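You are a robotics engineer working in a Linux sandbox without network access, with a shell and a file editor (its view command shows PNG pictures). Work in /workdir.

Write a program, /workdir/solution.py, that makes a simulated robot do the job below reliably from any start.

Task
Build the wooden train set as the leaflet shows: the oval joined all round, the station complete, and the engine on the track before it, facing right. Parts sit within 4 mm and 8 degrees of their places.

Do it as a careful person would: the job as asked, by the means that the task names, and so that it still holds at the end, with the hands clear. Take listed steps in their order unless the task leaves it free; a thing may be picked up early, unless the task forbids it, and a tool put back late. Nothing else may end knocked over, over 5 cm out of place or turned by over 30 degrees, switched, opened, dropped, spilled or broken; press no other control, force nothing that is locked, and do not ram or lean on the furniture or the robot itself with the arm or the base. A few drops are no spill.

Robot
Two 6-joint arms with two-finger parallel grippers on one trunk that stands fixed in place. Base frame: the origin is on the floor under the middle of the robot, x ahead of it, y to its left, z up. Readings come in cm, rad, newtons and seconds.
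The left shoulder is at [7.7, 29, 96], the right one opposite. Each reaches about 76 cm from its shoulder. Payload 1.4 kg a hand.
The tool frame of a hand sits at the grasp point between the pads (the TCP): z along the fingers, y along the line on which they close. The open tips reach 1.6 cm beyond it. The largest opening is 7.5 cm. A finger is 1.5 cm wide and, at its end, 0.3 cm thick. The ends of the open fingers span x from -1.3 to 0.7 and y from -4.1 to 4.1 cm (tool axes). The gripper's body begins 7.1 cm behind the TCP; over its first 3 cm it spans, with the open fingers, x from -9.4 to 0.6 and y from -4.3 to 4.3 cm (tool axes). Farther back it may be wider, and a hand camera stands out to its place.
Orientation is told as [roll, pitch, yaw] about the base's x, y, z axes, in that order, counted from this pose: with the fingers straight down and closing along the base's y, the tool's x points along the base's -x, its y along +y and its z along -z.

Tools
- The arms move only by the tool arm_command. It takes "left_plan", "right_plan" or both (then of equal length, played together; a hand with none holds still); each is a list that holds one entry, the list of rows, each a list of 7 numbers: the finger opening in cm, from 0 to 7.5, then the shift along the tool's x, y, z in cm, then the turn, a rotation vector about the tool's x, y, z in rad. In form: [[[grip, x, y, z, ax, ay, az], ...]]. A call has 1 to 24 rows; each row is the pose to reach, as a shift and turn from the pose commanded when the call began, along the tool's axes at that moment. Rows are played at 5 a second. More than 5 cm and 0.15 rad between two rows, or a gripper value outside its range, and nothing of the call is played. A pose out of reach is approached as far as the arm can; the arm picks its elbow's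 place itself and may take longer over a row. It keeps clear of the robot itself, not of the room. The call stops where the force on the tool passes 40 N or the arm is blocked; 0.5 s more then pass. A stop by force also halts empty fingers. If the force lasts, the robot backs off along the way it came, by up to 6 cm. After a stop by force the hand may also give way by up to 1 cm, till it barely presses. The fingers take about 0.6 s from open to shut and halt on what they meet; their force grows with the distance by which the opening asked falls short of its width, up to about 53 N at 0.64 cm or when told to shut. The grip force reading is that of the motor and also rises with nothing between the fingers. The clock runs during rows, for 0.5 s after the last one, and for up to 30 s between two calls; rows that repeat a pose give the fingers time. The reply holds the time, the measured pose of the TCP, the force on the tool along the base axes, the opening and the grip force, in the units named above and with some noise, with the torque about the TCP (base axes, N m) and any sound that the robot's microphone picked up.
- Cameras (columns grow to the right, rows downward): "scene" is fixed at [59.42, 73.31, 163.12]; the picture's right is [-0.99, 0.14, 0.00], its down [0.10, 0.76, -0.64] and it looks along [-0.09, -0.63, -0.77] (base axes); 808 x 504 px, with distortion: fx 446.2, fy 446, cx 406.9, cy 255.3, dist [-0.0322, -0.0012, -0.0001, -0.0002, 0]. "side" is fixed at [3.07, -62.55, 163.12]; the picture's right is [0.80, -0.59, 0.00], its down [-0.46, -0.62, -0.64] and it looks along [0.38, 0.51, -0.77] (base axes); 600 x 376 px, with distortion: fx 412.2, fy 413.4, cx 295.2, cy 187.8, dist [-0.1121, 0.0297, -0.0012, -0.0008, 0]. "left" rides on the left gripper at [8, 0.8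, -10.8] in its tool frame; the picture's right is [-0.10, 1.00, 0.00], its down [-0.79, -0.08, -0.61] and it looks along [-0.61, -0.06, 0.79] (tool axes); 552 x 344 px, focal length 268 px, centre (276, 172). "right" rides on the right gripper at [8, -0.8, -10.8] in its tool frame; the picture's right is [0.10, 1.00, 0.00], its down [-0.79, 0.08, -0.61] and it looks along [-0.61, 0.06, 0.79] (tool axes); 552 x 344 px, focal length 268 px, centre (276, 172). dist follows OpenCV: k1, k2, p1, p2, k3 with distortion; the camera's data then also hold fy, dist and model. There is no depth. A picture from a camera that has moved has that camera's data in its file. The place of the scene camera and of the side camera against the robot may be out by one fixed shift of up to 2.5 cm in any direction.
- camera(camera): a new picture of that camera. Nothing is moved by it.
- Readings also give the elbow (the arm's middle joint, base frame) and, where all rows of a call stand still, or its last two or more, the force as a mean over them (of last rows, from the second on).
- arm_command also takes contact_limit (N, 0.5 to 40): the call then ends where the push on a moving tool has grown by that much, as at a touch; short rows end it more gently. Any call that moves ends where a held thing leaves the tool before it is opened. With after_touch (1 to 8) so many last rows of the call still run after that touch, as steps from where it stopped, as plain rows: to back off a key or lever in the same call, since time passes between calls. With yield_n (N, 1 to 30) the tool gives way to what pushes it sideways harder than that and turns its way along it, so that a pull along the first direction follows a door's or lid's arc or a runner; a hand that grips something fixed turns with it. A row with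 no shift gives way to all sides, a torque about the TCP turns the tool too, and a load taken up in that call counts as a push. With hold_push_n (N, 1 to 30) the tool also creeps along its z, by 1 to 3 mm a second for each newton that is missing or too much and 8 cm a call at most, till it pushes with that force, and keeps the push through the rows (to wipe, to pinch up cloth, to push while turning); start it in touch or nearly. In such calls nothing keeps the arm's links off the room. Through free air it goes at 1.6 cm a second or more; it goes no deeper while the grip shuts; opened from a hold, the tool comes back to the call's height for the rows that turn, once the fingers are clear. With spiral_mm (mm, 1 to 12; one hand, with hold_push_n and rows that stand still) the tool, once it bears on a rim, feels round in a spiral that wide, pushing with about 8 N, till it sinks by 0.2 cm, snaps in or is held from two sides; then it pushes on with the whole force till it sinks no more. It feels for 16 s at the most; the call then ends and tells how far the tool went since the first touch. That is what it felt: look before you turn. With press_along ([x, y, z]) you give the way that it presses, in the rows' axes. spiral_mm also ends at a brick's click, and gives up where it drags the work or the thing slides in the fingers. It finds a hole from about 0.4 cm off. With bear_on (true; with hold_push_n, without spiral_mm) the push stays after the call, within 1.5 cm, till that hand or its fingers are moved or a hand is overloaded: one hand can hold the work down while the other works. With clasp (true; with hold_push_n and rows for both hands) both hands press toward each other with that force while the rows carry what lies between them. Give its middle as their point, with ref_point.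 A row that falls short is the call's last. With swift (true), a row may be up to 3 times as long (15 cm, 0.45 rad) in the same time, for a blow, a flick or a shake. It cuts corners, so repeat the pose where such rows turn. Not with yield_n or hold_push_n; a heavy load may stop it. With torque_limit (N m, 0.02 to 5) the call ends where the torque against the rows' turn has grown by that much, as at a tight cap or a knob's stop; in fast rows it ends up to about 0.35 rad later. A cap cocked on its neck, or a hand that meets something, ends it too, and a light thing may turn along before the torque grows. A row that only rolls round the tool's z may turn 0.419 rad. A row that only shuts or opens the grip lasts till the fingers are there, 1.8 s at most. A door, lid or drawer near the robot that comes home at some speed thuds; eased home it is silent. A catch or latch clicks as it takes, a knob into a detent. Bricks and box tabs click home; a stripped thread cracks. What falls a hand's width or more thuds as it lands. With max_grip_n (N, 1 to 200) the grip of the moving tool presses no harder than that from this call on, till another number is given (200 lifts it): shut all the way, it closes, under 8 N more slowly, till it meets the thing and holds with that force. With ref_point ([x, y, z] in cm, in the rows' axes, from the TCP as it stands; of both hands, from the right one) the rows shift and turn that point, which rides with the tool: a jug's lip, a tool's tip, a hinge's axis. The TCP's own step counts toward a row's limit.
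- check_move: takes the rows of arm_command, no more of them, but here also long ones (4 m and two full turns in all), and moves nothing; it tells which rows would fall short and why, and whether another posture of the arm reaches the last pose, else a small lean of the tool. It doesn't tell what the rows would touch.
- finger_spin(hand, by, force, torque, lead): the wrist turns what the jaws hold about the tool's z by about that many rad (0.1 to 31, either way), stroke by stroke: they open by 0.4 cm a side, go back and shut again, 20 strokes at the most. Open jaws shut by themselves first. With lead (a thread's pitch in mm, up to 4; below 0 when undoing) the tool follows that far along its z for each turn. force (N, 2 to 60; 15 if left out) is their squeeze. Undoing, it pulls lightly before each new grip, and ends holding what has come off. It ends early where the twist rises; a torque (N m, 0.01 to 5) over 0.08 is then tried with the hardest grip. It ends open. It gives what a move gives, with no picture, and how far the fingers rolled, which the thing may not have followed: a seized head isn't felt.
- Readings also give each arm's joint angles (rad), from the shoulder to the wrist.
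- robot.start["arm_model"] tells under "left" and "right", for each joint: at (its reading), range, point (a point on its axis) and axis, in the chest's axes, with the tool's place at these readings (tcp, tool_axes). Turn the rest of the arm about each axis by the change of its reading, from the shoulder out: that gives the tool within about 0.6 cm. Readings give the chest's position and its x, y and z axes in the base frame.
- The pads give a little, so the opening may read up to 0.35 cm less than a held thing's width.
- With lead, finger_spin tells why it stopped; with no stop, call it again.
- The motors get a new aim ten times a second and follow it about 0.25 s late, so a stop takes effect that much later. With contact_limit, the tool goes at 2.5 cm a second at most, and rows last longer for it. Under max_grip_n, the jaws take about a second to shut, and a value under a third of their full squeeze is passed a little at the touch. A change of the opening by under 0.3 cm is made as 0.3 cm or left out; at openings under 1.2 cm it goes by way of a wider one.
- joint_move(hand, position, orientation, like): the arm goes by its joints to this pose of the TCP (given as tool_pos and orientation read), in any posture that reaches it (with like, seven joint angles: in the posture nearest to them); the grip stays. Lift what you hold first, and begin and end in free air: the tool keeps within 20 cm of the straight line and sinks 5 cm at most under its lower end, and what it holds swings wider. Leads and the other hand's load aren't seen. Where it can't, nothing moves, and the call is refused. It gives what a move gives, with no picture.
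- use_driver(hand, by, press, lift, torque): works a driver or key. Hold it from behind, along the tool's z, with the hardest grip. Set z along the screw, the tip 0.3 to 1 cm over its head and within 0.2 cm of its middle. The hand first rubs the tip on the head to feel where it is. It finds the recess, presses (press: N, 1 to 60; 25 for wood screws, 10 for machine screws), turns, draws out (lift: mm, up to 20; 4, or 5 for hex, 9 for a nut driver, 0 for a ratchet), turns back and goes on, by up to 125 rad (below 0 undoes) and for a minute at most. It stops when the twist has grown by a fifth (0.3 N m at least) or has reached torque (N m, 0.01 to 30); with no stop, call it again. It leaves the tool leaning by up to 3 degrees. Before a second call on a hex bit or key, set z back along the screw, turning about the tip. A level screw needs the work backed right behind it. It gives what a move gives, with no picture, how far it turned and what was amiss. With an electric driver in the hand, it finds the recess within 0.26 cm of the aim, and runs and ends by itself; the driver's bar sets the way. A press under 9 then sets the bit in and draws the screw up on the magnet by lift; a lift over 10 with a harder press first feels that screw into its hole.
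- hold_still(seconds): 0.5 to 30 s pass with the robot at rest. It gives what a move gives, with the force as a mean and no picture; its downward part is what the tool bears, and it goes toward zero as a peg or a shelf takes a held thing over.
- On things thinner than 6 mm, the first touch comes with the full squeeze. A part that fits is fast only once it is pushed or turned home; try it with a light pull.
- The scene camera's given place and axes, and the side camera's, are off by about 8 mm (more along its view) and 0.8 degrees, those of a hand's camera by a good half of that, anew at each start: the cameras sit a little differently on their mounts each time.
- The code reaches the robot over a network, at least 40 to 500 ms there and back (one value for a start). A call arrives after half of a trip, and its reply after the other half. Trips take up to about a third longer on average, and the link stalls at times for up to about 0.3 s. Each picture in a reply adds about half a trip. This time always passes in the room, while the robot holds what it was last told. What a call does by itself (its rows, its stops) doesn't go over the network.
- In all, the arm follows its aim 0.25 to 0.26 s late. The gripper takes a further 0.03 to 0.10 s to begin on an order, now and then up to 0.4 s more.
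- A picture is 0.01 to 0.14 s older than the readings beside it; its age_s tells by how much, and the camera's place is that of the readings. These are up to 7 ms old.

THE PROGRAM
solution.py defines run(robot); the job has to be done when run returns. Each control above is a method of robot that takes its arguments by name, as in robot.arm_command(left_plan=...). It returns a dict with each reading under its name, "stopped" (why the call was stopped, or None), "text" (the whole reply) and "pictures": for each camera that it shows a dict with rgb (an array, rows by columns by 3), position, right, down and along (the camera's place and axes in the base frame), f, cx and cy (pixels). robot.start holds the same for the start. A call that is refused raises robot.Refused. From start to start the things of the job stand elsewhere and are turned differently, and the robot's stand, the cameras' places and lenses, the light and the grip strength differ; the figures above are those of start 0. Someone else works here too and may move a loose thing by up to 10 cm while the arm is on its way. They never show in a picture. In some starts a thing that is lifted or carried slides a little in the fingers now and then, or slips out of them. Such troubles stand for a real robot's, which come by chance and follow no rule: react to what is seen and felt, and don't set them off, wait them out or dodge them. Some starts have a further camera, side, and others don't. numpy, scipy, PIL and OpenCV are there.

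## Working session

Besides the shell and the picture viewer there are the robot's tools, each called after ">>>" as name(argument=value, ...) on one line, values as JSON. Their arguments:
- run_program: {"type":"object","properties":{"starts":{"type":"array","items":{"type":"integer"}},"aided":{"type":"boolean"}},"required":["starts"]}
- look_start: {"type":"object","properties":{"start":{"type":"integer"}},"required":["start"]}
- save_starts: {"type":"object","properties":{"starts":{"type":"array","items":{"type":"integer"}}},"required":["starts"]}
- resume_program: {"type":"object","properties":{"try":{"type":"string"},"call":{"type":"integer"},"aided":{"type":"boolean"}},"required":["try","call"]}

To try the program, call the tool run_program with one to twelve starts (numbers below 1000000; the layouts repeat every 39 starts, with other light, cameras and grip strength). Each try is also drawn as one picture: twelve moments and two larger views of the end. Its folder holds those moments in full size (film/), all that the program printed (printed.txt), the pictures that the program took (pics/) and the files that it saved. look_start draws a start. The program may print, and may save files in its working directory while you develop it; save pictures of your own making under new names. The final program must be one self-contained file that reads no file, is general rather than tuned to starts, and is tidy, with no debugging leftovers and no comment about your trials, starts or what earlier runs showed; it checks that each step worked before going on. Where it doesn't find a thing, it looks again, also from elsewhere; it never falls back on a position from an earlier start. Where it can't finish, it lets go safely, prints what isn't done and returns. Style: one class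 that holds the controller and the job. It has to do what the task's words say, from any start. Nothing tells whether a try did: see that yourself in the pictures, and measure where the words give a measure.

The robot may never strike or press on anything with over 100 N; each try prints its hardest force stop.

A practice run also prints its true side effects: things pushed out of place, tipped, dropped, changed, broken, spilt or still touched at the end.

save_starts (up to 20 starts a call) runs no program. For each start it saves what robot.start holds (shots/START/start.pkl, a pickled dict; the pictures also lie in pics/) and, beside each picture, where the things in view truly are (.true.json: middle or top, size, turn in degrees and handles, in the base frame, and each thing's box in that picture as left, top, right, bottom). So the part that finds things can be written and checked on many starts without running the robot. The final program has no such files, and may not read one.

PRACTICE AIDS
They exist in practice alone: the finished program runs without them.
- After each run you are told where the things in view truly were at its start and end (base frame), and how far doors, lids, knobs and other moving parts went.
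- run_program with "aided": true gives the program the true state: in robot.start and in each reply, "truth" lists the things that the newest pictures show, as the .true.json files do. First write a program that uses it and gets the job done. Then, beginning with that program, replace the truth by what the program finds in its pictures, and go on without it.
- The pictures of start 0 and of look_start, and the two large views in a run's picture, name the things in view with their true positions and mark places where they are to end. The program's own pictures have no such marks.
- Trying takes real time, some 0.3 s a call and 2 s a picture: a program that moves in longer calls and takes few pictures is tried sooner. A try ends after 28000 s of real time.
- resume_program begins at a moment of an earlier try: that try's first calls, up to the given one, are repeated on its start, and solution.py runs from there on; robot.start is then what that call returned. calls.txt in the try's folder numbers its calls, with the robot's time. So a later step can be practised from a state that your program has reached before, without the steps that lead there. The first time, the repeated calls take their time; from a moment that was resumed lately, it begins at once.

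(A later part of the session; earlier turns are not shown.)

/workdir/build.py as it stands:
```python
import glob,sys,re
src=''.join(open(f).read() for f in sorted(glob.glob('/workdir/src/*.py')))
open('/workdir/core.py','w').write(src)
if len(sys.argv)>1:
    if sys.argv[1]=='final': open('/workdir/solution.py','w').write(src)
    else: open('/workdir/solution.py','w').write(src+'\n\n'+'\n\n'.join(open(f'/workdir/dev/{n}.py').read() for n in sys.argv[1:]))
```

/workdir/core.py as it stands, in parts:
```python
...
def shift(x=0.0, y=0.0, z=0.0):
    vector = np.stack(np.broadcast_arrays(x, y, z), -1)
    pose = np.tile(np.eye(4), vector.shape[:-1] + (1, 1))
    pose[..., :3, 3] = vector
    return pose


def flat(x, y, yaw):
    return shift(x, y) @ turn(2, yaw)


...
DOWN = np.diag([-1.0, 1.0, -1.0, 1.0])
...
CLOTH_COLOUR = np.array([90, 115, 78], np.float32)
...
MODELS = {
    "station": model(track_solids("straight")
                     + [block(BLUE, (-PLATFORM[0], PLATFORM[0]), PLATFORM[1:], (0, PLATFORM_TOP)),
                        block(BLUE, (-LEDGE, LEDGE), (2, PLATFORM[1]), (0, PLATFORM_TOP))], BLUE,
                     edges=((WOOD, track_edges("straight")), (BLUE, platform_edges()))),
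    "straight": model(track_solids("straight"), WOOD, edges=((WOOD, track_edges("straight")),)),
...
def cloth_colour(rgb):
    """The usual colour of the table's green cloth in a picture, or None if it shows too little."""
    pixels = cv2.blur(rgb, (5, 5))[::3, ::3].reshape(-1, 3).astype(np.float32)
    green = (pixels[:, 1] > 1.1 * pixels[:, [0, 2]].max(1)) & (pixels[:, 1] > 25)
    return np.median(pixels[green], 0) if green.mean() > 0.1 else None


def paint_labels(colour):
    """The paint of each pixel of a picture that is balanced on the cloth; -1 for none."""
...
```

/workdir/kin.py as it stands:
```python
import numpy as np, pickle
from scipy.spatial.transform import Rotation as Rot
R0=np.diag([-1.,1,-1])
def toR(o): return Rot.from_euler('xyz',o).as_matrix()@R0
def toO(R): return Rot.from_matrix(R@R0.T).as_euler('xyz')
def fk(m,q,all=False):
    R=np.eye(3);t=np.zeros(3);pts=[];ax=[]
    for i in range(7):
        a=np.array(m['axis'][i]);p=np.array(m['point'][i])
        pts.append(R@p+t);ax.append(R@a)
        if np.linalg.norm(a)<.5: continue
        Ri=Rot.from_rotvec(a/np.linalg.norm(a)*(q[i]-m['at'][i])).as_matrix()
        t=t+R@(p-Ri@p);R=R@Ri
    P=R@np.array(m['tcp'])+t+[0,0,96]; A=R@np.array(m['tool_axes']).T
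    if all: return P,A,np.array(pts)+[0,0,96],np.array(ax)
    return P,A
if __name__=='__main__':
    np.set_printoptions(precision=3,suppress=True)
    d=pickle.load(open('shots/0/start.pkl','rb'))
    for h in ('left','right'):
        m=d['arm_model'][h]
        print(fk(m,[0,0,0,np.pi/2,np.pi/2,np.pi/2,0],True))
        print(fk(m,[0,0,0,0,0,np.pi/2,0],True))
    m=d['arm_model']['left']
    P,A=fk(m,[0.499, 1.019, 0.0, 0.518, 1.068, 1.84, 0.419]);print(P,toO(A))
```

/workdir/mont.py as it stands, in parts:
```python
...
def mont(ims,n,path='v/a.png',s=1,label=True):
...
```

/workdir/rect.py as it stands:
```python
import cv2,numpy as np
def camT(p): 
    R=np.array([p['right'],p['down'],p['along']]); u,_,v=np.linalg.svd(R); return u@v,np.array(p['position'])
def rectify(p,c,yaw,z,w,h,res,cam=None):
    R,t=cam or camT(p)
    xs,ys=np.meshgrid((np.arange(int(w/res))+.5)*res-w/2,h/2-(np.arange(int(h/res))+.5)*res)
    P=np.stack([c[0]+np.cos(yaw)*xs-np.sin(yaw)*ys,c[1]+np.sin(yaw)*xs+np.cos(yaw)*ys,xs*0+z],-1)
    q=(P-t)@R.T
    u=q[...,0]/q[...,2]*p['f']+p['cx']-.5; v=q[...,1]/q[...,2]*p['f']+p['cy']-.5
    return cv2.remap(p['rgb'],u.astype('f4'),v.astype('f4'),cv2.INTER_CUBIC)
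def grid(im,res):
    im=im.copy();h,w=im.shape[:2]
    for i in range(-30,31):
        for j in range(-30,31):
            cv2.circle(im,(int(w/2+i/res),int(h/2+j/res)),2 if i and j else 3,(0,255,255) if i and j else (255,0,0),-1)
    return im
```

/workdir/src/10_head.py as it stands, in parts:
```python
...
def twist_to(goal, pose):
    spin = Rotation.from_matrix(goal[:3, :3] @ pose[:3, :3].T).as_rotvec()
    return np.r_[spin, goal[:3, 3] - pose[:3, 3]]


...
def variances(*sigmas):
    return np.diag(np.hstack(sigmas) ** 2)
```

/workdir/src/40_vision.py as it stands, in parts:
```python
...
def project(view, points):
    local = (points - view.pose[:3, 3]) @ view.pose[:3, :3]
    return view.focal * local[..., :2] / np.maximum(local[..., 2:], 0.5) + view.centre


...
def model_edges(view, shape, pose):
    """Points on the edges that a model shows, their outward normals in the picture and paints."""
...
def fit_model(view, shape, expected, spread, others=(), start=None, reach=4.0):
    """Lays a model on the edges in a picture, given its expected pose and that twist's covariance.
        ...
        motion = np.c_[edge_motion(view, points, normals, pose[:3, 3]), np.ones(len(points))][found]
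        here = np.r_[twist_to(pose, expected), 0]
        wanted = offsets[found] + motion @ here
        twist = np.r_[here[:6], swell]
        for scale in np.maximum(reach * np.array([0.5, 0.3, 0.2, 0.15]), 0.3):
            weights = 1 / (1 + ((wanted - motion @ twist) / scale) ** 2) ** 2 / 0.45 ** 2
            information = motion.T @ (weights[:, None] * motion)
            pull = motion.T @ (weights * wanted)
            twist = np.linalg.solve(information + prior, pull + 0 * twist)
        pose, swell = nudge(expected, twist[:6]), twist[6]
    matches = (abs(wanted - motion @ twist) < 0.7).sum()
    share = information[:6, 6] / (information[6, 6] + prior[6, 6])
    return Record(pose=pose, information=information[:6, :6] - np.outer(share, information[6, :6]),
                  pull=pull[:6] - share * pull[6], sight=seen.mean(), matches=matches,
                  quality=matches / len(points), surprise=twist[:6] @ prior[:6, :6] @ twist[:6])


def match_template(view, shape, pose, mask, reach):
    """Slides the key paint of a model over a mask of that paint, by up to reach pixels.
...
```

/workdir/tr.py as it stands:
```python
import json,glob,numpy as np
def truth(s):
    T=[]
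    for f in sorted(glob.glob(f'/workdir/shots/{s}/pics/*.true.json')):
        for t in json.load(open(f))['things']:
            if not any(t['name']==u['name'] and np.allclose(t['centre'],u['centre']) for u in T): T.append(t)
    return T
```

View /workdir/start0/pics/000_scene.png

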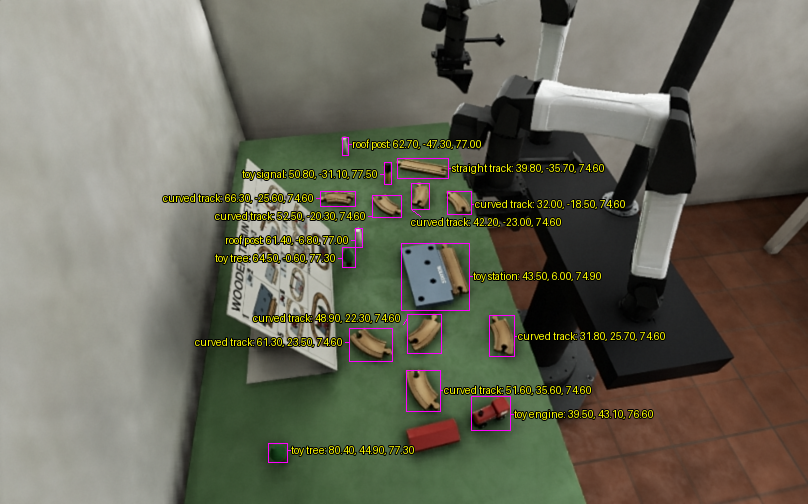

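```bash
cd /workdir && cat dims.py | head -60; cat kin2.py; python3 - <<'E'
import pickle,json
L=pickle.load(open('runs/006_start0/log.pkl','rb'))
print(len(L), L[0].keys())
for i,r in enumerate(L):
    h=r['hand']; print(i,h,r[h+'_tool_pos'],r[h+'_orientation'],r[h+'_width'],list(r['pictures']))
p=L[0]['pictures'][L[0]['hand']]
print({k:v for k,v in p.items() if k!='rgb'})
from tr import *
for t in truth(0): print(t)
E
```

```text
import numpy as np,cv2,pickle
from scipy.spatial.transform import Rotation as Rot
from scipy.optimize import least_squares
from scipy.ndimage import map_coordinates
from rect import *
from mont import *
np.set_printoptions(precision=3,suppress=True,linewidth=160)
def seg(a,b,n):
    a=np.array(a,float);b=np.array(b,float);s=(np.arange(n)+1)/(n+1);d=(b-a)/np.linalg.norm(b-a)
    return np.c_[a+s[:,None]*(b-a),np.tile([d[1],-d[0]],(n,1))]
def arc(c,r,a0,a1,n):
    a=a0+(a1-a0)*(np.arange(n)+1)/(n+1);u=np.c_[np.cos(a),np.sin(a)]
    return np.c_[c+r*u,u*np.sign(a1-a0)]
def mv(E,x,y,a):
    R=np.array([[np.cos(a),-np.sin(a)],[np.sin(a),np.cos(a)]]);return np.c_[E[:,:2]@R.T+[x,y],E[:,2:]@R.T]
D0=dict(pr=.575,pc=1.15,nw=.3,sr=.68,sc=1.15,sw=.4,g0=1.0,g1=1.6,gap=0.0,gap2=0.0,R=10.,hr=.8,px=3.,py=5.7,tx=7.5,ty=10.,sx=7.5,sy=4.,y0=2.6,y1=11.6,lx=6.6,hx=9.2,L=7.2,hw=2.0)
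def peg(d): return mv(np.vstack([arc([d['pc'],0],d['pr'],-2.4,2.4,14),seg([0.1,-d['nw']],[.6,-d['nw']],2),seg([.6,d['nw']],[.1,d['nw']],2),seg([-d['gap'],-1],[-d['gap'],-.35],2),seg([-d['gap'],.35],[-d['gap'],1],2),seg([-d['gap'],-2],[-d['gap'],-1.6],1),seg([-d['gap'],1.6],[-d['gap'],2],1)]),0,0,0)
def sock(d): return np.vstack([arc([d['sc'],0],d['sr'],2.4,-2.4,16),seg([.6,-d['sw']],[0,-d['sw']],2),seg([0,d['sw']],[.6,d['sw']],2),seg([d['gap2'],-.45],[d['gap2'],-1],2),seg([d['gap2'],1],[d['gap2'],.45],2),seg([d['gap2'],-1.6],[d['gap2'],-2],1),seg([d['gap2'],2],[d['gap2'],1.6],1)])
def lv(d): return [(-d['hw'],1),(-d['g1'],-1),(-d['g0'],1),(d['g0'],-1),(d['g1'],1),(d['hw'],-1)]
def straight(d):
    L=d['L'];return np.vstack([seg([-L*s,y],[L*s,y],24) for y,s in lv(d)]+[mv(peg(d),L,0,0),mv(sock(d),-L,0,0)])
def curve(d):
    R=d['R'];h=np.pi/8
    return np.vstack([arc([0,R],R-y,-np.pi/2-h*s,-np.pi/2+h*s,16) for y,s in lv(d)]+[mv(peg(d),R*np.sin(h),R-R*np.cos(h),h),mv(sock(d),-R*np.sin(h),R-R*np.cos(h),-h)])
def plat(d):
    hx,y0,y1,lx=d['hx'],d['y0'],d['y1'],d['lx']
    return np.vstack([arc(c,d['hr'],2*np.pi,0,16) for c in ([-d['px'],d['py']],[d['px'],d['py']],[-d['tx'],d['ty']],[d['tx'],d['ty']],[d['sx'],d['sy']])]+[seg([hx,y0],[hx,y1],16),seg([hx,y1],[-hx,y1],30),seg([-hx,y1],[-hx,y0],16),seg([-hx,y0],[-lx,y0],4),seg([lx,y0],[hx,y0],4),seg([-lx,y0],[-lx,2],1),seg([lx,2],[lx,y0],1)])
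def model(k,d):
    if k=='curve': E=curve(d);return E,np.full(len(E),1.2),np.zeros(len(E),int)
    if k=='straight': E=straight(d);return E,np.full(len(E),1.2),np.zeros(len(E),int)
    A,B=straight(d),plat(d);return np.vstack([A,B]),np.r_[np.full(len(A),1.2),np.full(len(B),1.8)],np.r_[np.zeros(len(A),int),np.full(len(B),2)]
def proj(p,cam,P,f=None):
    q=(P-cam[1])@cam[0].T;return q[:,:2]/q[:,2:]*(f or p['f'])+[p['cx']-.5,p['cy']-.5]
def upd(cam,x,c): 
    dR=Rot.from_rotvec(x[:3]).as_matrix();return cam[0]@dR.T,c+dR@(cam[1]-c)+x[3:]
def world(k,d,pose):
    E,z,ch=model(k,d);E=mv(E,*pose);return np.c_[E[:,:2],z+74],np.c_[-E[:,3],E[:,2],0*z],ch
def measure(p,cam,P,T,ch,rng):
    u=proj(p,cam,P);t=proj(p,cam,P+.01*T)-u;t/=np.linalg.norm(t,axis=1)[:,None];n=np.c_[-t[:,1],t[:,0]]
    s=np.arange(-rng-1,rng+1.01,.25);im=cv2.GaussianBlur(p['rgb'].astype('f4'),(0,0),.6)
    pr=0
    for o in (-1,0,1):
        X=u[:,None]+s[None,:,None]*n[:,None]+o*t[:,None]
        pr=pr+map_coordinates(im,[X[...,1],X[...,0],ch[:,None]+0*X[...,0]],order=1,cval=np.nan)/3
    g=np.nan_to_num(pr[:,:-4]-pr[:,4:],nan=0);s=s[2:-2]
    i=np.argmax((g*np.exp(-.5*(s/rng/1.2)**2))[:,2:-2],1)+2;a=np.arange(len(u))
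    for _ in range(2): i=np.clip(i+(g[a,i+1]>g[a,i])-1*(g[a,i-1]>g[a,i]),2,len(s)-3)
    den=g[a,i-2]-2*g[a,i]+g[a,i+2]
    off=s[i]+np.clip(.25*(g[a,i-2]-g[a,i+2])/np.where(den<0,den,-1),-.5,.5)
    ok=(g[a,i]>8)&(pr[a,np.maximum(i-3,0)]>90)
    return u+off[:,None]*n,n,ok
def fit(p,k,pose,d,cam=None):
    c=np.r_[pose[:2],75.];P,T,ch=world(k,d,pose);best=None
    cam0=cam or camT(p)
    for dx in ((-.5,0,.5) if cam is None else (0,)):
      for dy in ((-.5,0,.5) if cam is None else (0,)):
        cm=(cam0[0],cam0[1]+[dx,dy,0])
        for rng in (7,5,3,2,2):
            m,n,ok=measure(p,cm,P,T,ch,rng)
            x=least_squares(lambda x:np.r_[((proj(p,upd(cm,x,c),P)-m)*n).sum(1)[ok],x[:3]*5],np.zeros(6),loss='cauchy',f_scale=rng/5,max_nfev=8).x
import numpy as np
from scipy.spatial.transform import Rotation as Rot
from kin import toR,toO
def rx(a): c,s=np.cos(a),np.sin(a);return np.array([[1,0,0],[0,c,-s],[0,s,c]])
def ry(a): c,s=np.cos(a),np.sin(a);return np.array([[c,0,s],[0,1,0],[-s,0,c]])
def rz(a): c,s=np.cos(a),np.sin(a);return np.array([[c,-s,0],[s,c,0],[0,0,1]])
def fk(sg,q,full=False):
    R=rz(-sg*q[0]);p=np.array([6,30*sg,96.]);P=[p];A=[R@[0,0,-sg]]
    p=p+R@[2,0,0];P.append(p);A.append(R[:,1]);R=R@ry(q[1])
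    p=p+R@[0,0,26.4];P.append(p);A.append(R[:,1]);R=R@ry(q[2]-np.pi/2)
    p=p+R@[24.5,0,6];P.append(p);A.append(R[:,1]);R=R@ry(q[3]-np.pi/2)
    p=p+R@[0,0,-7.4];P.append(p);A.append(sg*R[:,0]);R=R@rx(sg*(q[4]-np.pi/2))
    P.append(p);A.append(sg*R[:,2]);R=R@rz(sg*q[5])
    p=p+R@[-4.4,0,-16.63];R=R@np.diag([-1,1,-1])
    if full: return p,R,np.array(P),np.array(A)
    return p,R
def ik(sg,p,R,q):
    q=np.array(q,float)
    for _ in range(6):
        a,B,P,A=fk(sg,q,True);J=np.vstack([np.cross(A,a-P).T,A.T])
        q+=np.linalg.solve(J,np.r_[p-a,Rot.from_matrix(R@B.T).as_rotvec()])
    return q
def rq(r,h): return np.delete(r[h+'_joint angles'],2)
31 dict_keys(['stopped', 'text', 'time_s', 'left_tool_pos', 'left_orientation', 'left_wrist_force', 'left_moment', 'left_width', 'left_grip_force', 'left_joint angles', 'left_elbow', 'right_tool_pos', 'right_orientation', 'right_wrist_force', 'right_moment', 'right_width', 'right_grip_force', 'right_joint angles', 'right_elbow', 'chest position', 'chest axes', 'truth', 'pictures', 'hand', 'cmd'])
0 left [36.24, 19.97, 88.02] [0.0, 0.0, 0.003] 7.5 ['left']
1 left [33.97, 25.69, 78.43] [0.004, 0.1, 0.003] 7.5 ['left']
2 left [31.97, 27.83, 78.26] [0.002, 0.098, 1.494] 7.5 ['left']
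3 left [31.99, 23.54, 78.44] [0.005, 0.093, -1.494] 7.5 ['left']
4 left [34.67, 25.85, 79.29] [0.0, 0.396, -0.005] 7.5 ['left']
5 left [36.39, 19.78, 88.36] [-0.012, -0.016, 0.0] 7.5 ['left']
6 left [40.37, 12.15, 78.94] [0.005, 0.103, -0.001] 7.5 ['left']
7 left [38.53, 10.03, 78.63] [-0.005, 0.101, -1.499] 7.5 ['left']
8 left [40.42, -0.02, 79.02] [0.0, 0.094, -0.005] 7.5 ['left']
9 left [39.74, 1.46, 78.61] [0.005, 0.096, 0.895] 7.5 ['left']
10 left [42.46, 5.86, 84.58] [-0.003, 0.005, -0.002] 7.5 ['left']
11 left [42.91, 5.28, 84.33] [0.002, 0.002, 0.895] 7.5 ['left']
12 left [43.96, 6.97, 84.74] [0.004, -0.003, -1.892] 7.5 ['left']
13 left [40.96, 5.94, 88.25] [-0.002, 0.002, -0.009] 7.5 ['left']
14 left [36.15, 35.16, 89.84] [0.007, 0.003, 0.005] 7.5 ['left']
15 left [39.22, 43.16, 83.24] [0.007, -0.097, 0.002] 7.5 ['left']
16 left [39.7, 42.63, 82.98] [0.002, -0.098, 1.822] 7.5 ['left']
17 left [39.37, 43.51, 83.0] [-0.004, -0.096, -1.295] 7.5 ['left']
18 left [35.97, 35.08, 89.69] [-0.005, 0.005, -0.002] 7.5 ['left']
19 left [43.9, 52.1, 84.17] [0.005, -0.599, -1.304] 7.5 ['left']
20 left [36.1, 40.03, 91.83] [-0.009, 0.002, -0.003] 7.5 ['left']
21 right [39.97, -29.89, 90.18] [-0.002, -0.007, 0.007] 7.5 ['right']
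22 right [46.04, -30.91, 83.74] [-0.002, -0.393, -0.002] 7.5 ['right']
23 right [47.05, -30.97, 80.83] [0.0, -0.591, -0.002] 7.5 ['right']
24 right [43.81, -30.87, 87.68] [0.0, -0.293, 0.002] 7.5 ['right']
25 right [49.92, -35.94, 84.15] [-0.002, -0.499, 1.197] 7.5 ['right']
26 right [53.71, -9.48, 87.9] [-0.002, -0.499, 0.616] 7.5 ['right']
27 right [58.04, -6.18, 84.29] [-0.01, -0.701, 0.605] 7.5 ['right']
28 right [44.46, -31.4, 88.18] [-0.005, -0.312, -0.003] 7.5 ['right']
29 right [40.06, -35.67, 82.94] [-0.011, -0.007, 1.099] 7.5 ['right']
30 right [39.77, -35.6, 82.83] [0.002, -0.007, -0.395] 7.5 ['right']
{'position': array([28.05, 20.72, 98.84]), 'right': array([9.730e-02, 9.953e-01, 7.000e-04]), 'down': array([ 0.7854, -0.0772,  0.6141]), 'along': array([ 0.6112, -0.0592, -0.7892]), 'f': 267.8, 'cx': 276.0, 'cy': 172.0, 'age_s': 0.024}
{'name': 'toy station', 'centre': [43.5, 6.0, 74.9], 'size': [18.4, 13.6, 1.8], 'yaw': -87.0, 'tilt': 0, 'foot_top_z': [74.0, 75.8], 'box': [168, 78, 299, 173]}
{'name': 'curved track', 'centre': [66.3, -25.6, 74.6], 'size': [10.0, 4.6, 1.2], 'yaw': -13.0, 'tilt': 0, 'foot_top_z': [74.0, 75.2], 'box': [100, 217, 124, 240]}
{'name': 'curved track', 'centre': [52.5, -20.3, 74.6], 'size': [10.0, 4.6, 1.2], 'yaw': 123.0, 'tilt': 0, 'foot_top_z': [74.0, 75.2], 'box': [83, 167, 126, 204]}
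{'name': 'curved track', 'centre': [42.2, -23.0, 74.6], 'size': [10.0, 4.6, 1.2], 'yaw': -105.0, 'tilt': 0, 'foot_top_z': [74.0, 75.2], 'box': [23, 127, 90, 157]}
{'name': 'curved track', 'centre': [32.0, -18.5, 74.6], 'size': [10.0, 4.6, 1.2], 'yaw': -75.0, 'tilt': 0, 'foot_top_z': [74.0, 75.2], 'box': [7, 50, 77, 98]}
{'name': 'straight track', 'centre': [39.8, -35.7, 74.6], 'size': [16.1, 4.0, 1.2], 'yaw': -25.0, 'tilt': 0, 'foot_top_z': [74.0, 75.2]}
{'name': 'curved track', 'centre': [61.3, 23.5, 74.6], 'size': [10.0, 4.6, 1.2], 'yaw': 136.0, 'tilt': 0, 'foot_top_z': [74.0, 75.2], 'box': [321, 184, 352, 217]}
{'name': 'curved track', 'centre': [48.9, 22.3, 74.6], 'size': [10.0, 4.6, 1.2], 'yaw': -140.0, 'tilt': 0, 'foot_top_z': [74.0, 75.2], 'box': [313, 125, 348, 168]}
{'name': 'curved track', 'centre': [51.6, 35.6, 74.6], 'size': [10.0, 4.6, 1.2], 'yaw': 107.0, 'tilt': 0, 'foot_top_z': [74.0, 75.2], 'box': [387, 135, 450, 170]}
{'name': 'curved track', 'centre': [31.8, 25.7, 74.6], 'size': [10.0, 4.6, 1.2], 'yaw': -96.0, 'tilt': 0, 'foot_top_z': [74.0, 75.2], 'box': [329, 11, 415, 54]}
{'name': 'toy engine', 'centre': [39.5, 43.1, 76.6], 'size': [7.2, 3.0, 5.3], 'yaw': 15.0, 'tilt': 0, 'foot_top_z': [74.0, 79.3], 'box': [475, 51, 527, 110]}
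{'name': 'roof post', 'centre': [61.4, -6.8, 77.0], 'size': [1.5, 1.5, 6.0], 'yaw': -131.0, 'tilt': 0, 'foot_top_z': [74.0, 80.0]}
{'name': 'roof post', 'centre': [62.7, -47.3, 77.0], 'size': [1.5, 1.5, 6.0], 'yaw': 2.0, 'tilt': 0, 'foot_top_z': [74.0, 80.0], 'box': [0, 228, 17, 249]}
{'name': 'toy signal', 'centre': [50.8, -31.1, 77.5], 'size': [1.5, 1.5, 7.0], 'yaw': -53.0, 'tilt': 0, 'foot_top_z': [74.0, 81.0], 'box': [14, 180, 51, 214]}
{'name': 'toy tree', 'centre': [80.4, 44.9, 77.3], 'size': [3.2, 3.2, 6.6], 'yaw': -61.0, 'tilt': 0, 'foot_top_z': [74.0, 80.6]}
{'name': 'toy tree', 'centre': [64.5, -0.6, 77.3], 'size': [3.2, 3.2, 6.6], 'yaw': -82.0, 'tilt': 0, 'foot_top_z': [74.0, 80.6], 'box': [216, 216, 232, 245]}
```

```bash
cd /workdir && cat > dv.py <<'E'
# dev helpers
import pickle,sys
from core import *
from mont import *
from tr import truth
np.set_printoptions(precision=3,suppress=True,linewidth=170)
KIND={'toy station':'station','curved track':'curve','straight track':'straight','toy engine':'engine','roof post':'post','toy signal':'signal','toy tree':'tree','station roof':'roof'}
def tpose(t):
    k=KIND.get(t['name'],'roof'); off={'curve':(-.43,-.305),'straight':(-.86,0),'station':(0,-4.8)}.get(k,(0,0))
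    P=flat(*t['centre'][:2],np.radians(t['yaw']))@shift(*off); P[2,3]=t['foot_top_z'][0]-74
    return k,P
def toolpose(r,h):
    P=np.eye(4);P[:3,:3]=Rotation.from_euler('xyz',r[h+'_orientation']).as_matrix();P=P@DOWN;P[:3,3]=np.array(r[h+'_tool_pos'])-[0,0,74];return P
def mkview(p,cloth=None):
    P=np.eye(4);P[:3,:3]=np.c_[p['right'],p['down'],p['along']];P[:3,3]=p['position']-[0,0,74]
    U,_,V=np.linalg.svd(P[:3,:3]);P[:3,:3]=U@V
    c=cloth_colour(p['rgb']) if cloth is None else cloth
    if c is None: c=CLOTH_COLOUR
    col=cv2.GaussianBlur(p['rgb'].astype('f4'),(0,0),.6)*CLOTH_COLOUR/c
    v=Record(pose=P,focal=p['f'],centre=np.array([p['cx']-.5,p['cy']-.5]),colour=col,labels=paint_labels(col),rgb=p['rgb'])
    v.hidden=np.zeros(v.labels.shape,bool);return v
def crop(v,px,pts=(),S=400,half=None,cols=((255,0,255),(0,255,255),(255,255,0))):
    lo,hi=px.min(0),px.max(0);c=(lo+hi)/2;half=half or (hi-lo).max()/2+8;s=S/2/half
    M=np.array([[-s,0,S/2+s*c[0]],[0,-s,S/2+s*c[1]]])
    im=cv2.warpAffine(np.clip(v.rgb*1.0,0,255).astype('u1'),M,(S,S),flags=cv2.INTER_CUBIC)
    im=(255*(im/255.)**.75).astype('u1')
    for P,col in zip(pts,cols):
        for q in P:
            if np.isfinite(q).all(): cv2.circle(im,tuple(np.rint((M@np.r_[q,1])*16).astype(int)),16,col,-1,cv2.LINE_AA,4)
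    return im
E
python3 build.py; cat > t2.py <<'E'
from dv import *
L=pickle.load(open('runs/006_start0/log.pkl','rb'))
ims=[];lab=[]
for i in (14,15,16,17,18,19,20):
    r=L[i];v=mkview(r['pictures'][r['hand']]);ims.append(v.rgb[::-1,::-1]);lab.append(i)
for i in (22,23,24,25,27):
    r=L[i];v=mkview(r['pictures'][r['hand']]);ims.append(v.rgb[::-1,::-1]);lab.append(i)
mont(ims,3,label=lab)
E
python3 t2.py
```

```text
(no output)
```

View /workdir/v/a.png

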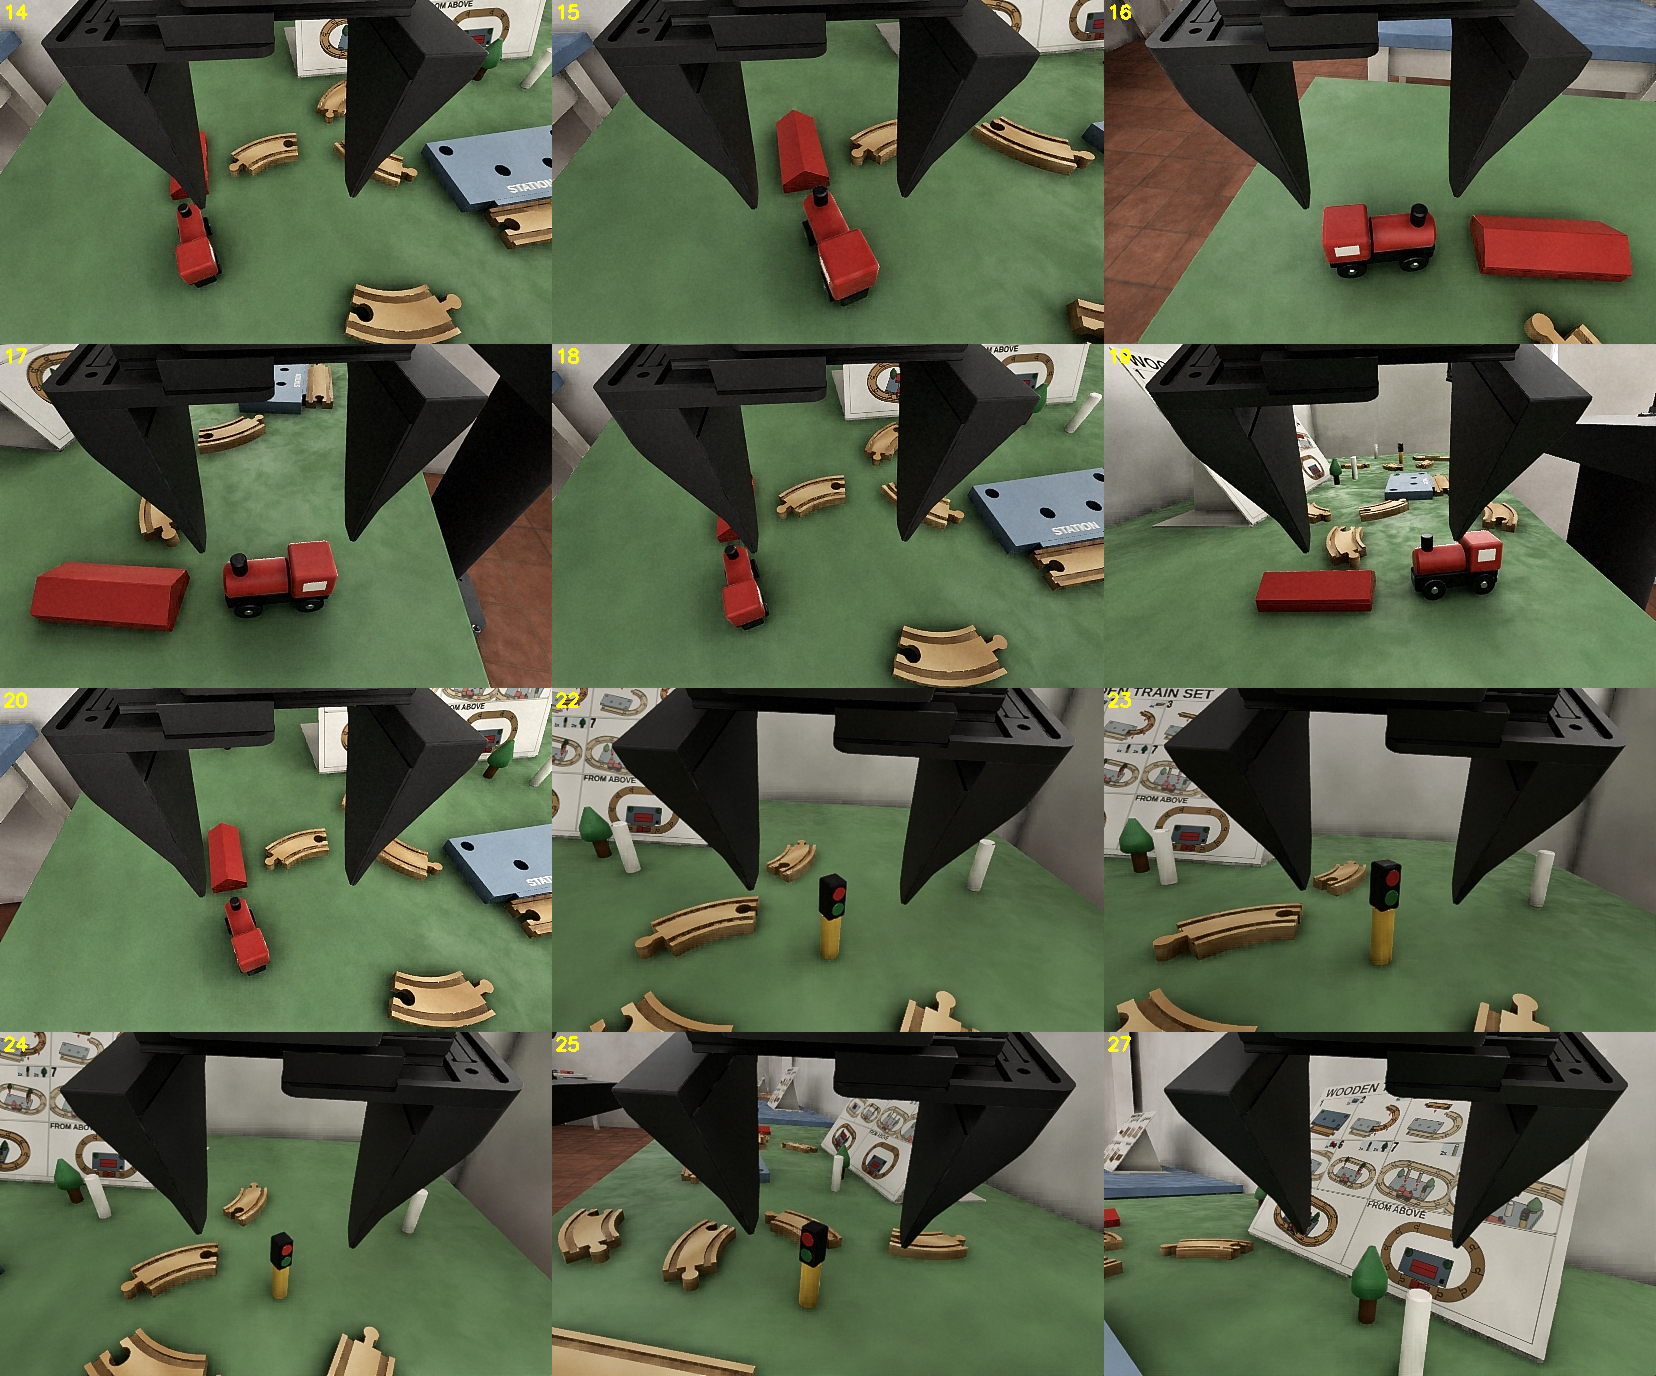

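```bash
cd /workdir && sed -i 's/pull + 0 \* twist/pull/' src/40_vision.py && python3 build.py && cat > t3.py <<'E'
from dv import *
import time
L=pickle.load(open('runs/006_start0/log.pkl','rb'))
T=[tpose(t) for t in truth(0)]
ims=[];lab=[]
def one(i,k,near):
    r=L[i];v=mkview(r['pictures'][r['hand']])
    P=min([P for kk,P in T if kk==k],key=lambda P:np.hypot(*(P[:2,3]-near))) if k!='roof' else near
    sh=MODELS[k];t0=time.time()
    sc,P1=match_template(v,sh,P,v.labels==sh.key,30);t1=time.time()
    f=fit_model(v,sh,P1,variances([.05,.05,.1],[1,1,1.5]),reach=6)
    f=fit_model(v,sh,P1,variances([.05,.05,.1],[1,1,1.5]),start=f.pose,reach=3);t2=time.time()
    print(i,k,'%.2f'%sc,P1[:3,3]-P[:3,3],twist_to(f.pose,P),'q %.2f n %d'%(f.quality,f.matches),'t %.3f %.3f'%(t1-t0,t2-t1))
    p,n,pa=model_edges(v,sh,f.pose);px=project(v,p)
    ims.append(crop(v,px,[px[:,:],(px+3*n)[::8]]));lab.append(i)
one(1,'curve',[32,26]);one(10,'station',[43,6]);one(29,'straight',[40,-35]);one(14,'curve',[51,35])
for i in (15,16,17,19): one(i,'engine',[40,43])
one(23,'signal',[50,-31]);one(27,'tree',[64,0]);one(23,'post',[62,-47]);one(22,'post',[61,-7])
mont(ims,4,label=lab)
E
python3 t3.py
```

```text
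1 curve 0.88 [-0.36  -0.079 -0.   ] [-0.014  0.028  0.011 -0.445 -0.22   0.606] q 1.00 n 254 t 0.016 0.017
10 station 0.84 [-0.293  0.514 -0.   ] [-0.012  0.036  0.023 -0.6    0.046  0.776] q 0.93 n 619 t 0.008 0.029
29 straight 0.92 [-0.565 -0.672  0.   ] [ 0.     0.061  0.02  -0.774 -0.619  0.249] q 1.00 n 429 t 0.006 0.025
14 curve 0.94 [-0.385 -0.366 -0.   ] [-0.018  0.013  0.003 -0.45  -0.364  0.07 ] q 0.97 n 124 t 0.003 0.013
15 engine 0.81 [-0.174 -0.189  0.   ] [-0.054  0.053 -0.006 -0.205 -0.431 -0.268] q 0.58 n 138 t 0.005 0.037
16 engine 0.76 [ 0.036 -0.227  0.   ] [-0.013  0.018 -0.005  0.042 -0.036 -0.406] q 0.59 n 143 t 0.005 0.036
17 engine 0.69 [-0.352  0.016  0.   ] [-0.04   0.018  0.009 -0.228 -0.374 -0.469] q 0.59 n 140 t 0.004 0.042
19 engine 0.39 [-0.367 -1.501  0.   ] [-0.043 -0.01   0.071 -0.139 -0.722  0.331] q 0.58 n 120 t 0.005 0.036
23 signal 0.78 [-3.129 -0.155  0.   ] [-0.011  0.048 -0.094 -0.837 -0.158 -1.187] q 0.88 n 117 t 0.004 0.019
27 tree 0.80 [-2.884 -2.373  0.   ] [-0.045  0.073  0.044 -0.716 -0.579 -1.538] q 0.69 n 71 t 0.005 0.019
23 post 0.78 [-1.393  0.471  0.   ] [-0.028  0.02  -0.018 -1.02   0.172 -0.356] q 0.48 n 35 t 0.005 0.010
22 post 0.87 [-3.989 -2.466  0.   ] [ 0.055 -0.008  0.011 -2.072 -0.421 -1.13 ] q 0.97 n 65 t 0.001 0.011
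```

View /workdir/v/a.png

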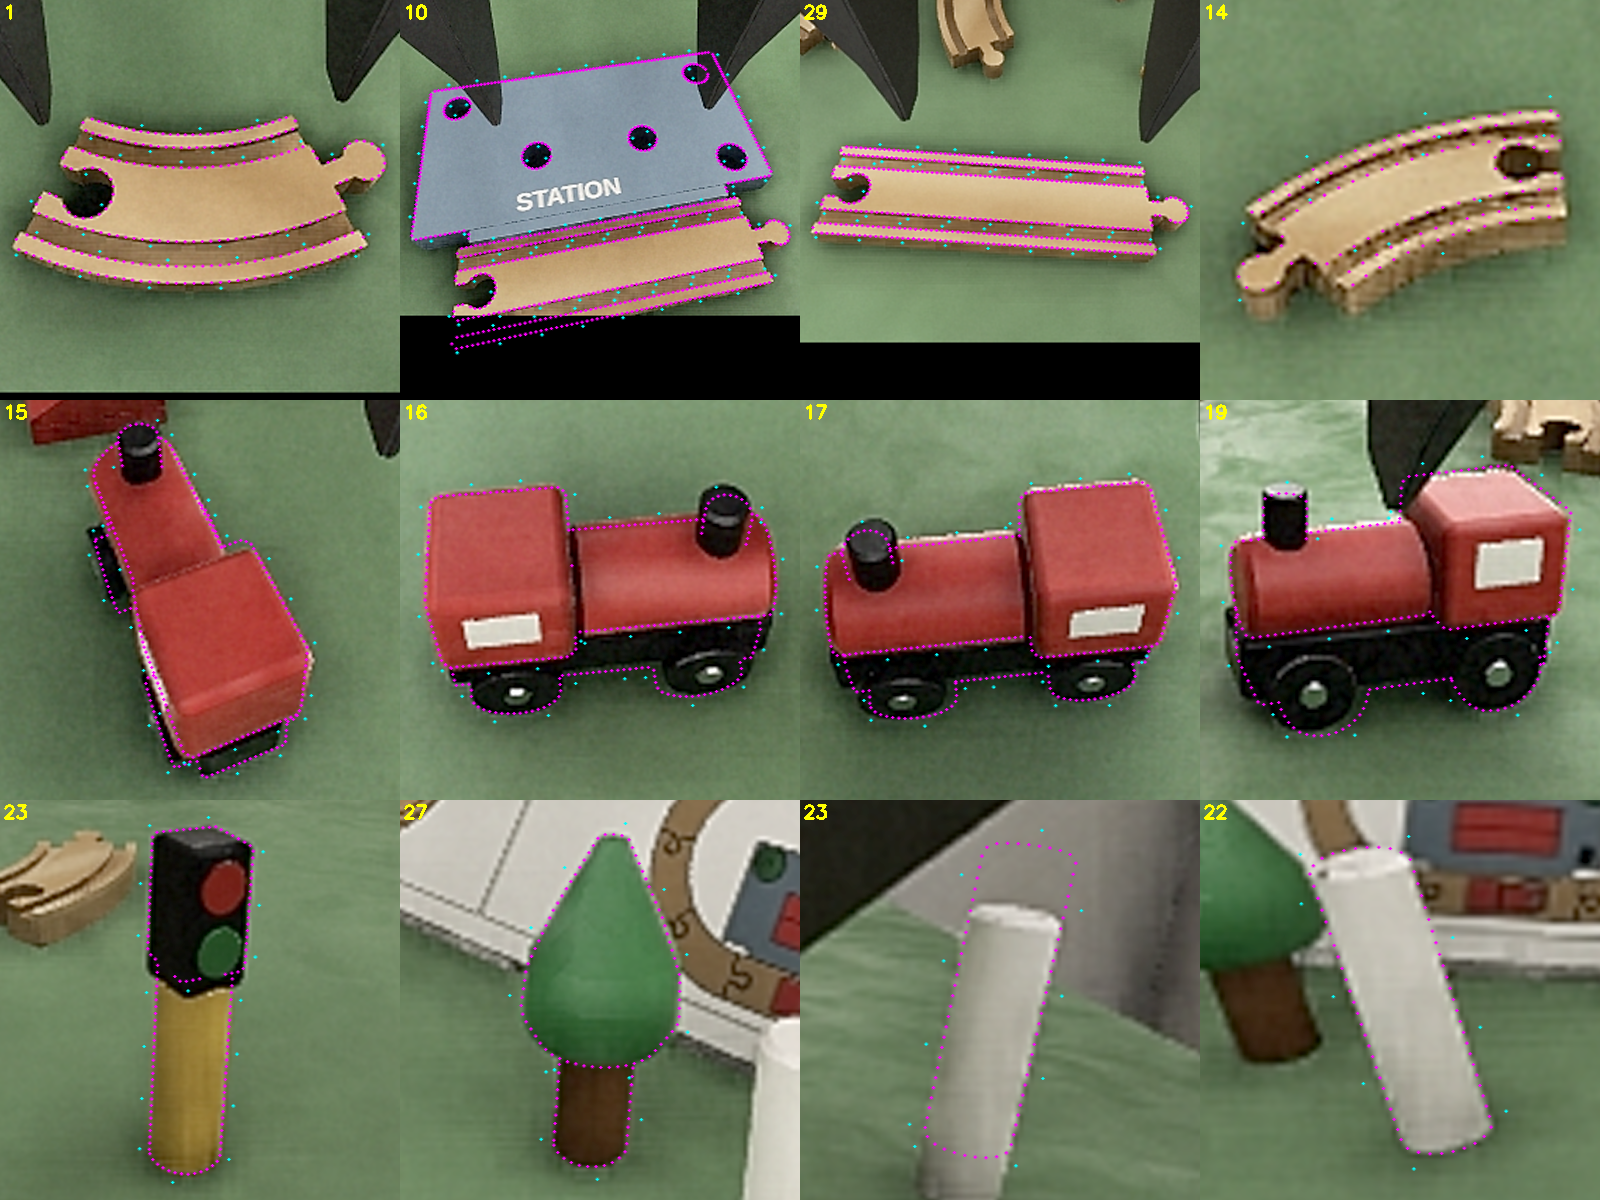

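```bash
cd /workdir && cat > t4.py <<'E'
from dv import *
L=pickle.load(open('runs/008_start8/log.pkl','rb'))
ims=[]
for i in range(6,11):
    r=L[i];rgb=r['pictures']['left']['rgb'];print(r['left_width'])
    g=(255*np.clip(rgb/255.*1.6,0,1)**.6).astype('u1')
    ims.append(g[::-1,::-1][0:230,20:500])
for i in (0,1,2,3,5):
    r=L[i];rgb=r['pictures']['right']['rgb']
    g=(255*np.clip(rgb/255.*1.6,0,1)**.6).astype('u1')
    if i==1: ims.append(g[::-1,::-1][0:230,20:500])
mont(ims,2,s=1.7)
E
python3 t4.py
```

```text
7.5
6.0
4.0
2.0
0.0
```

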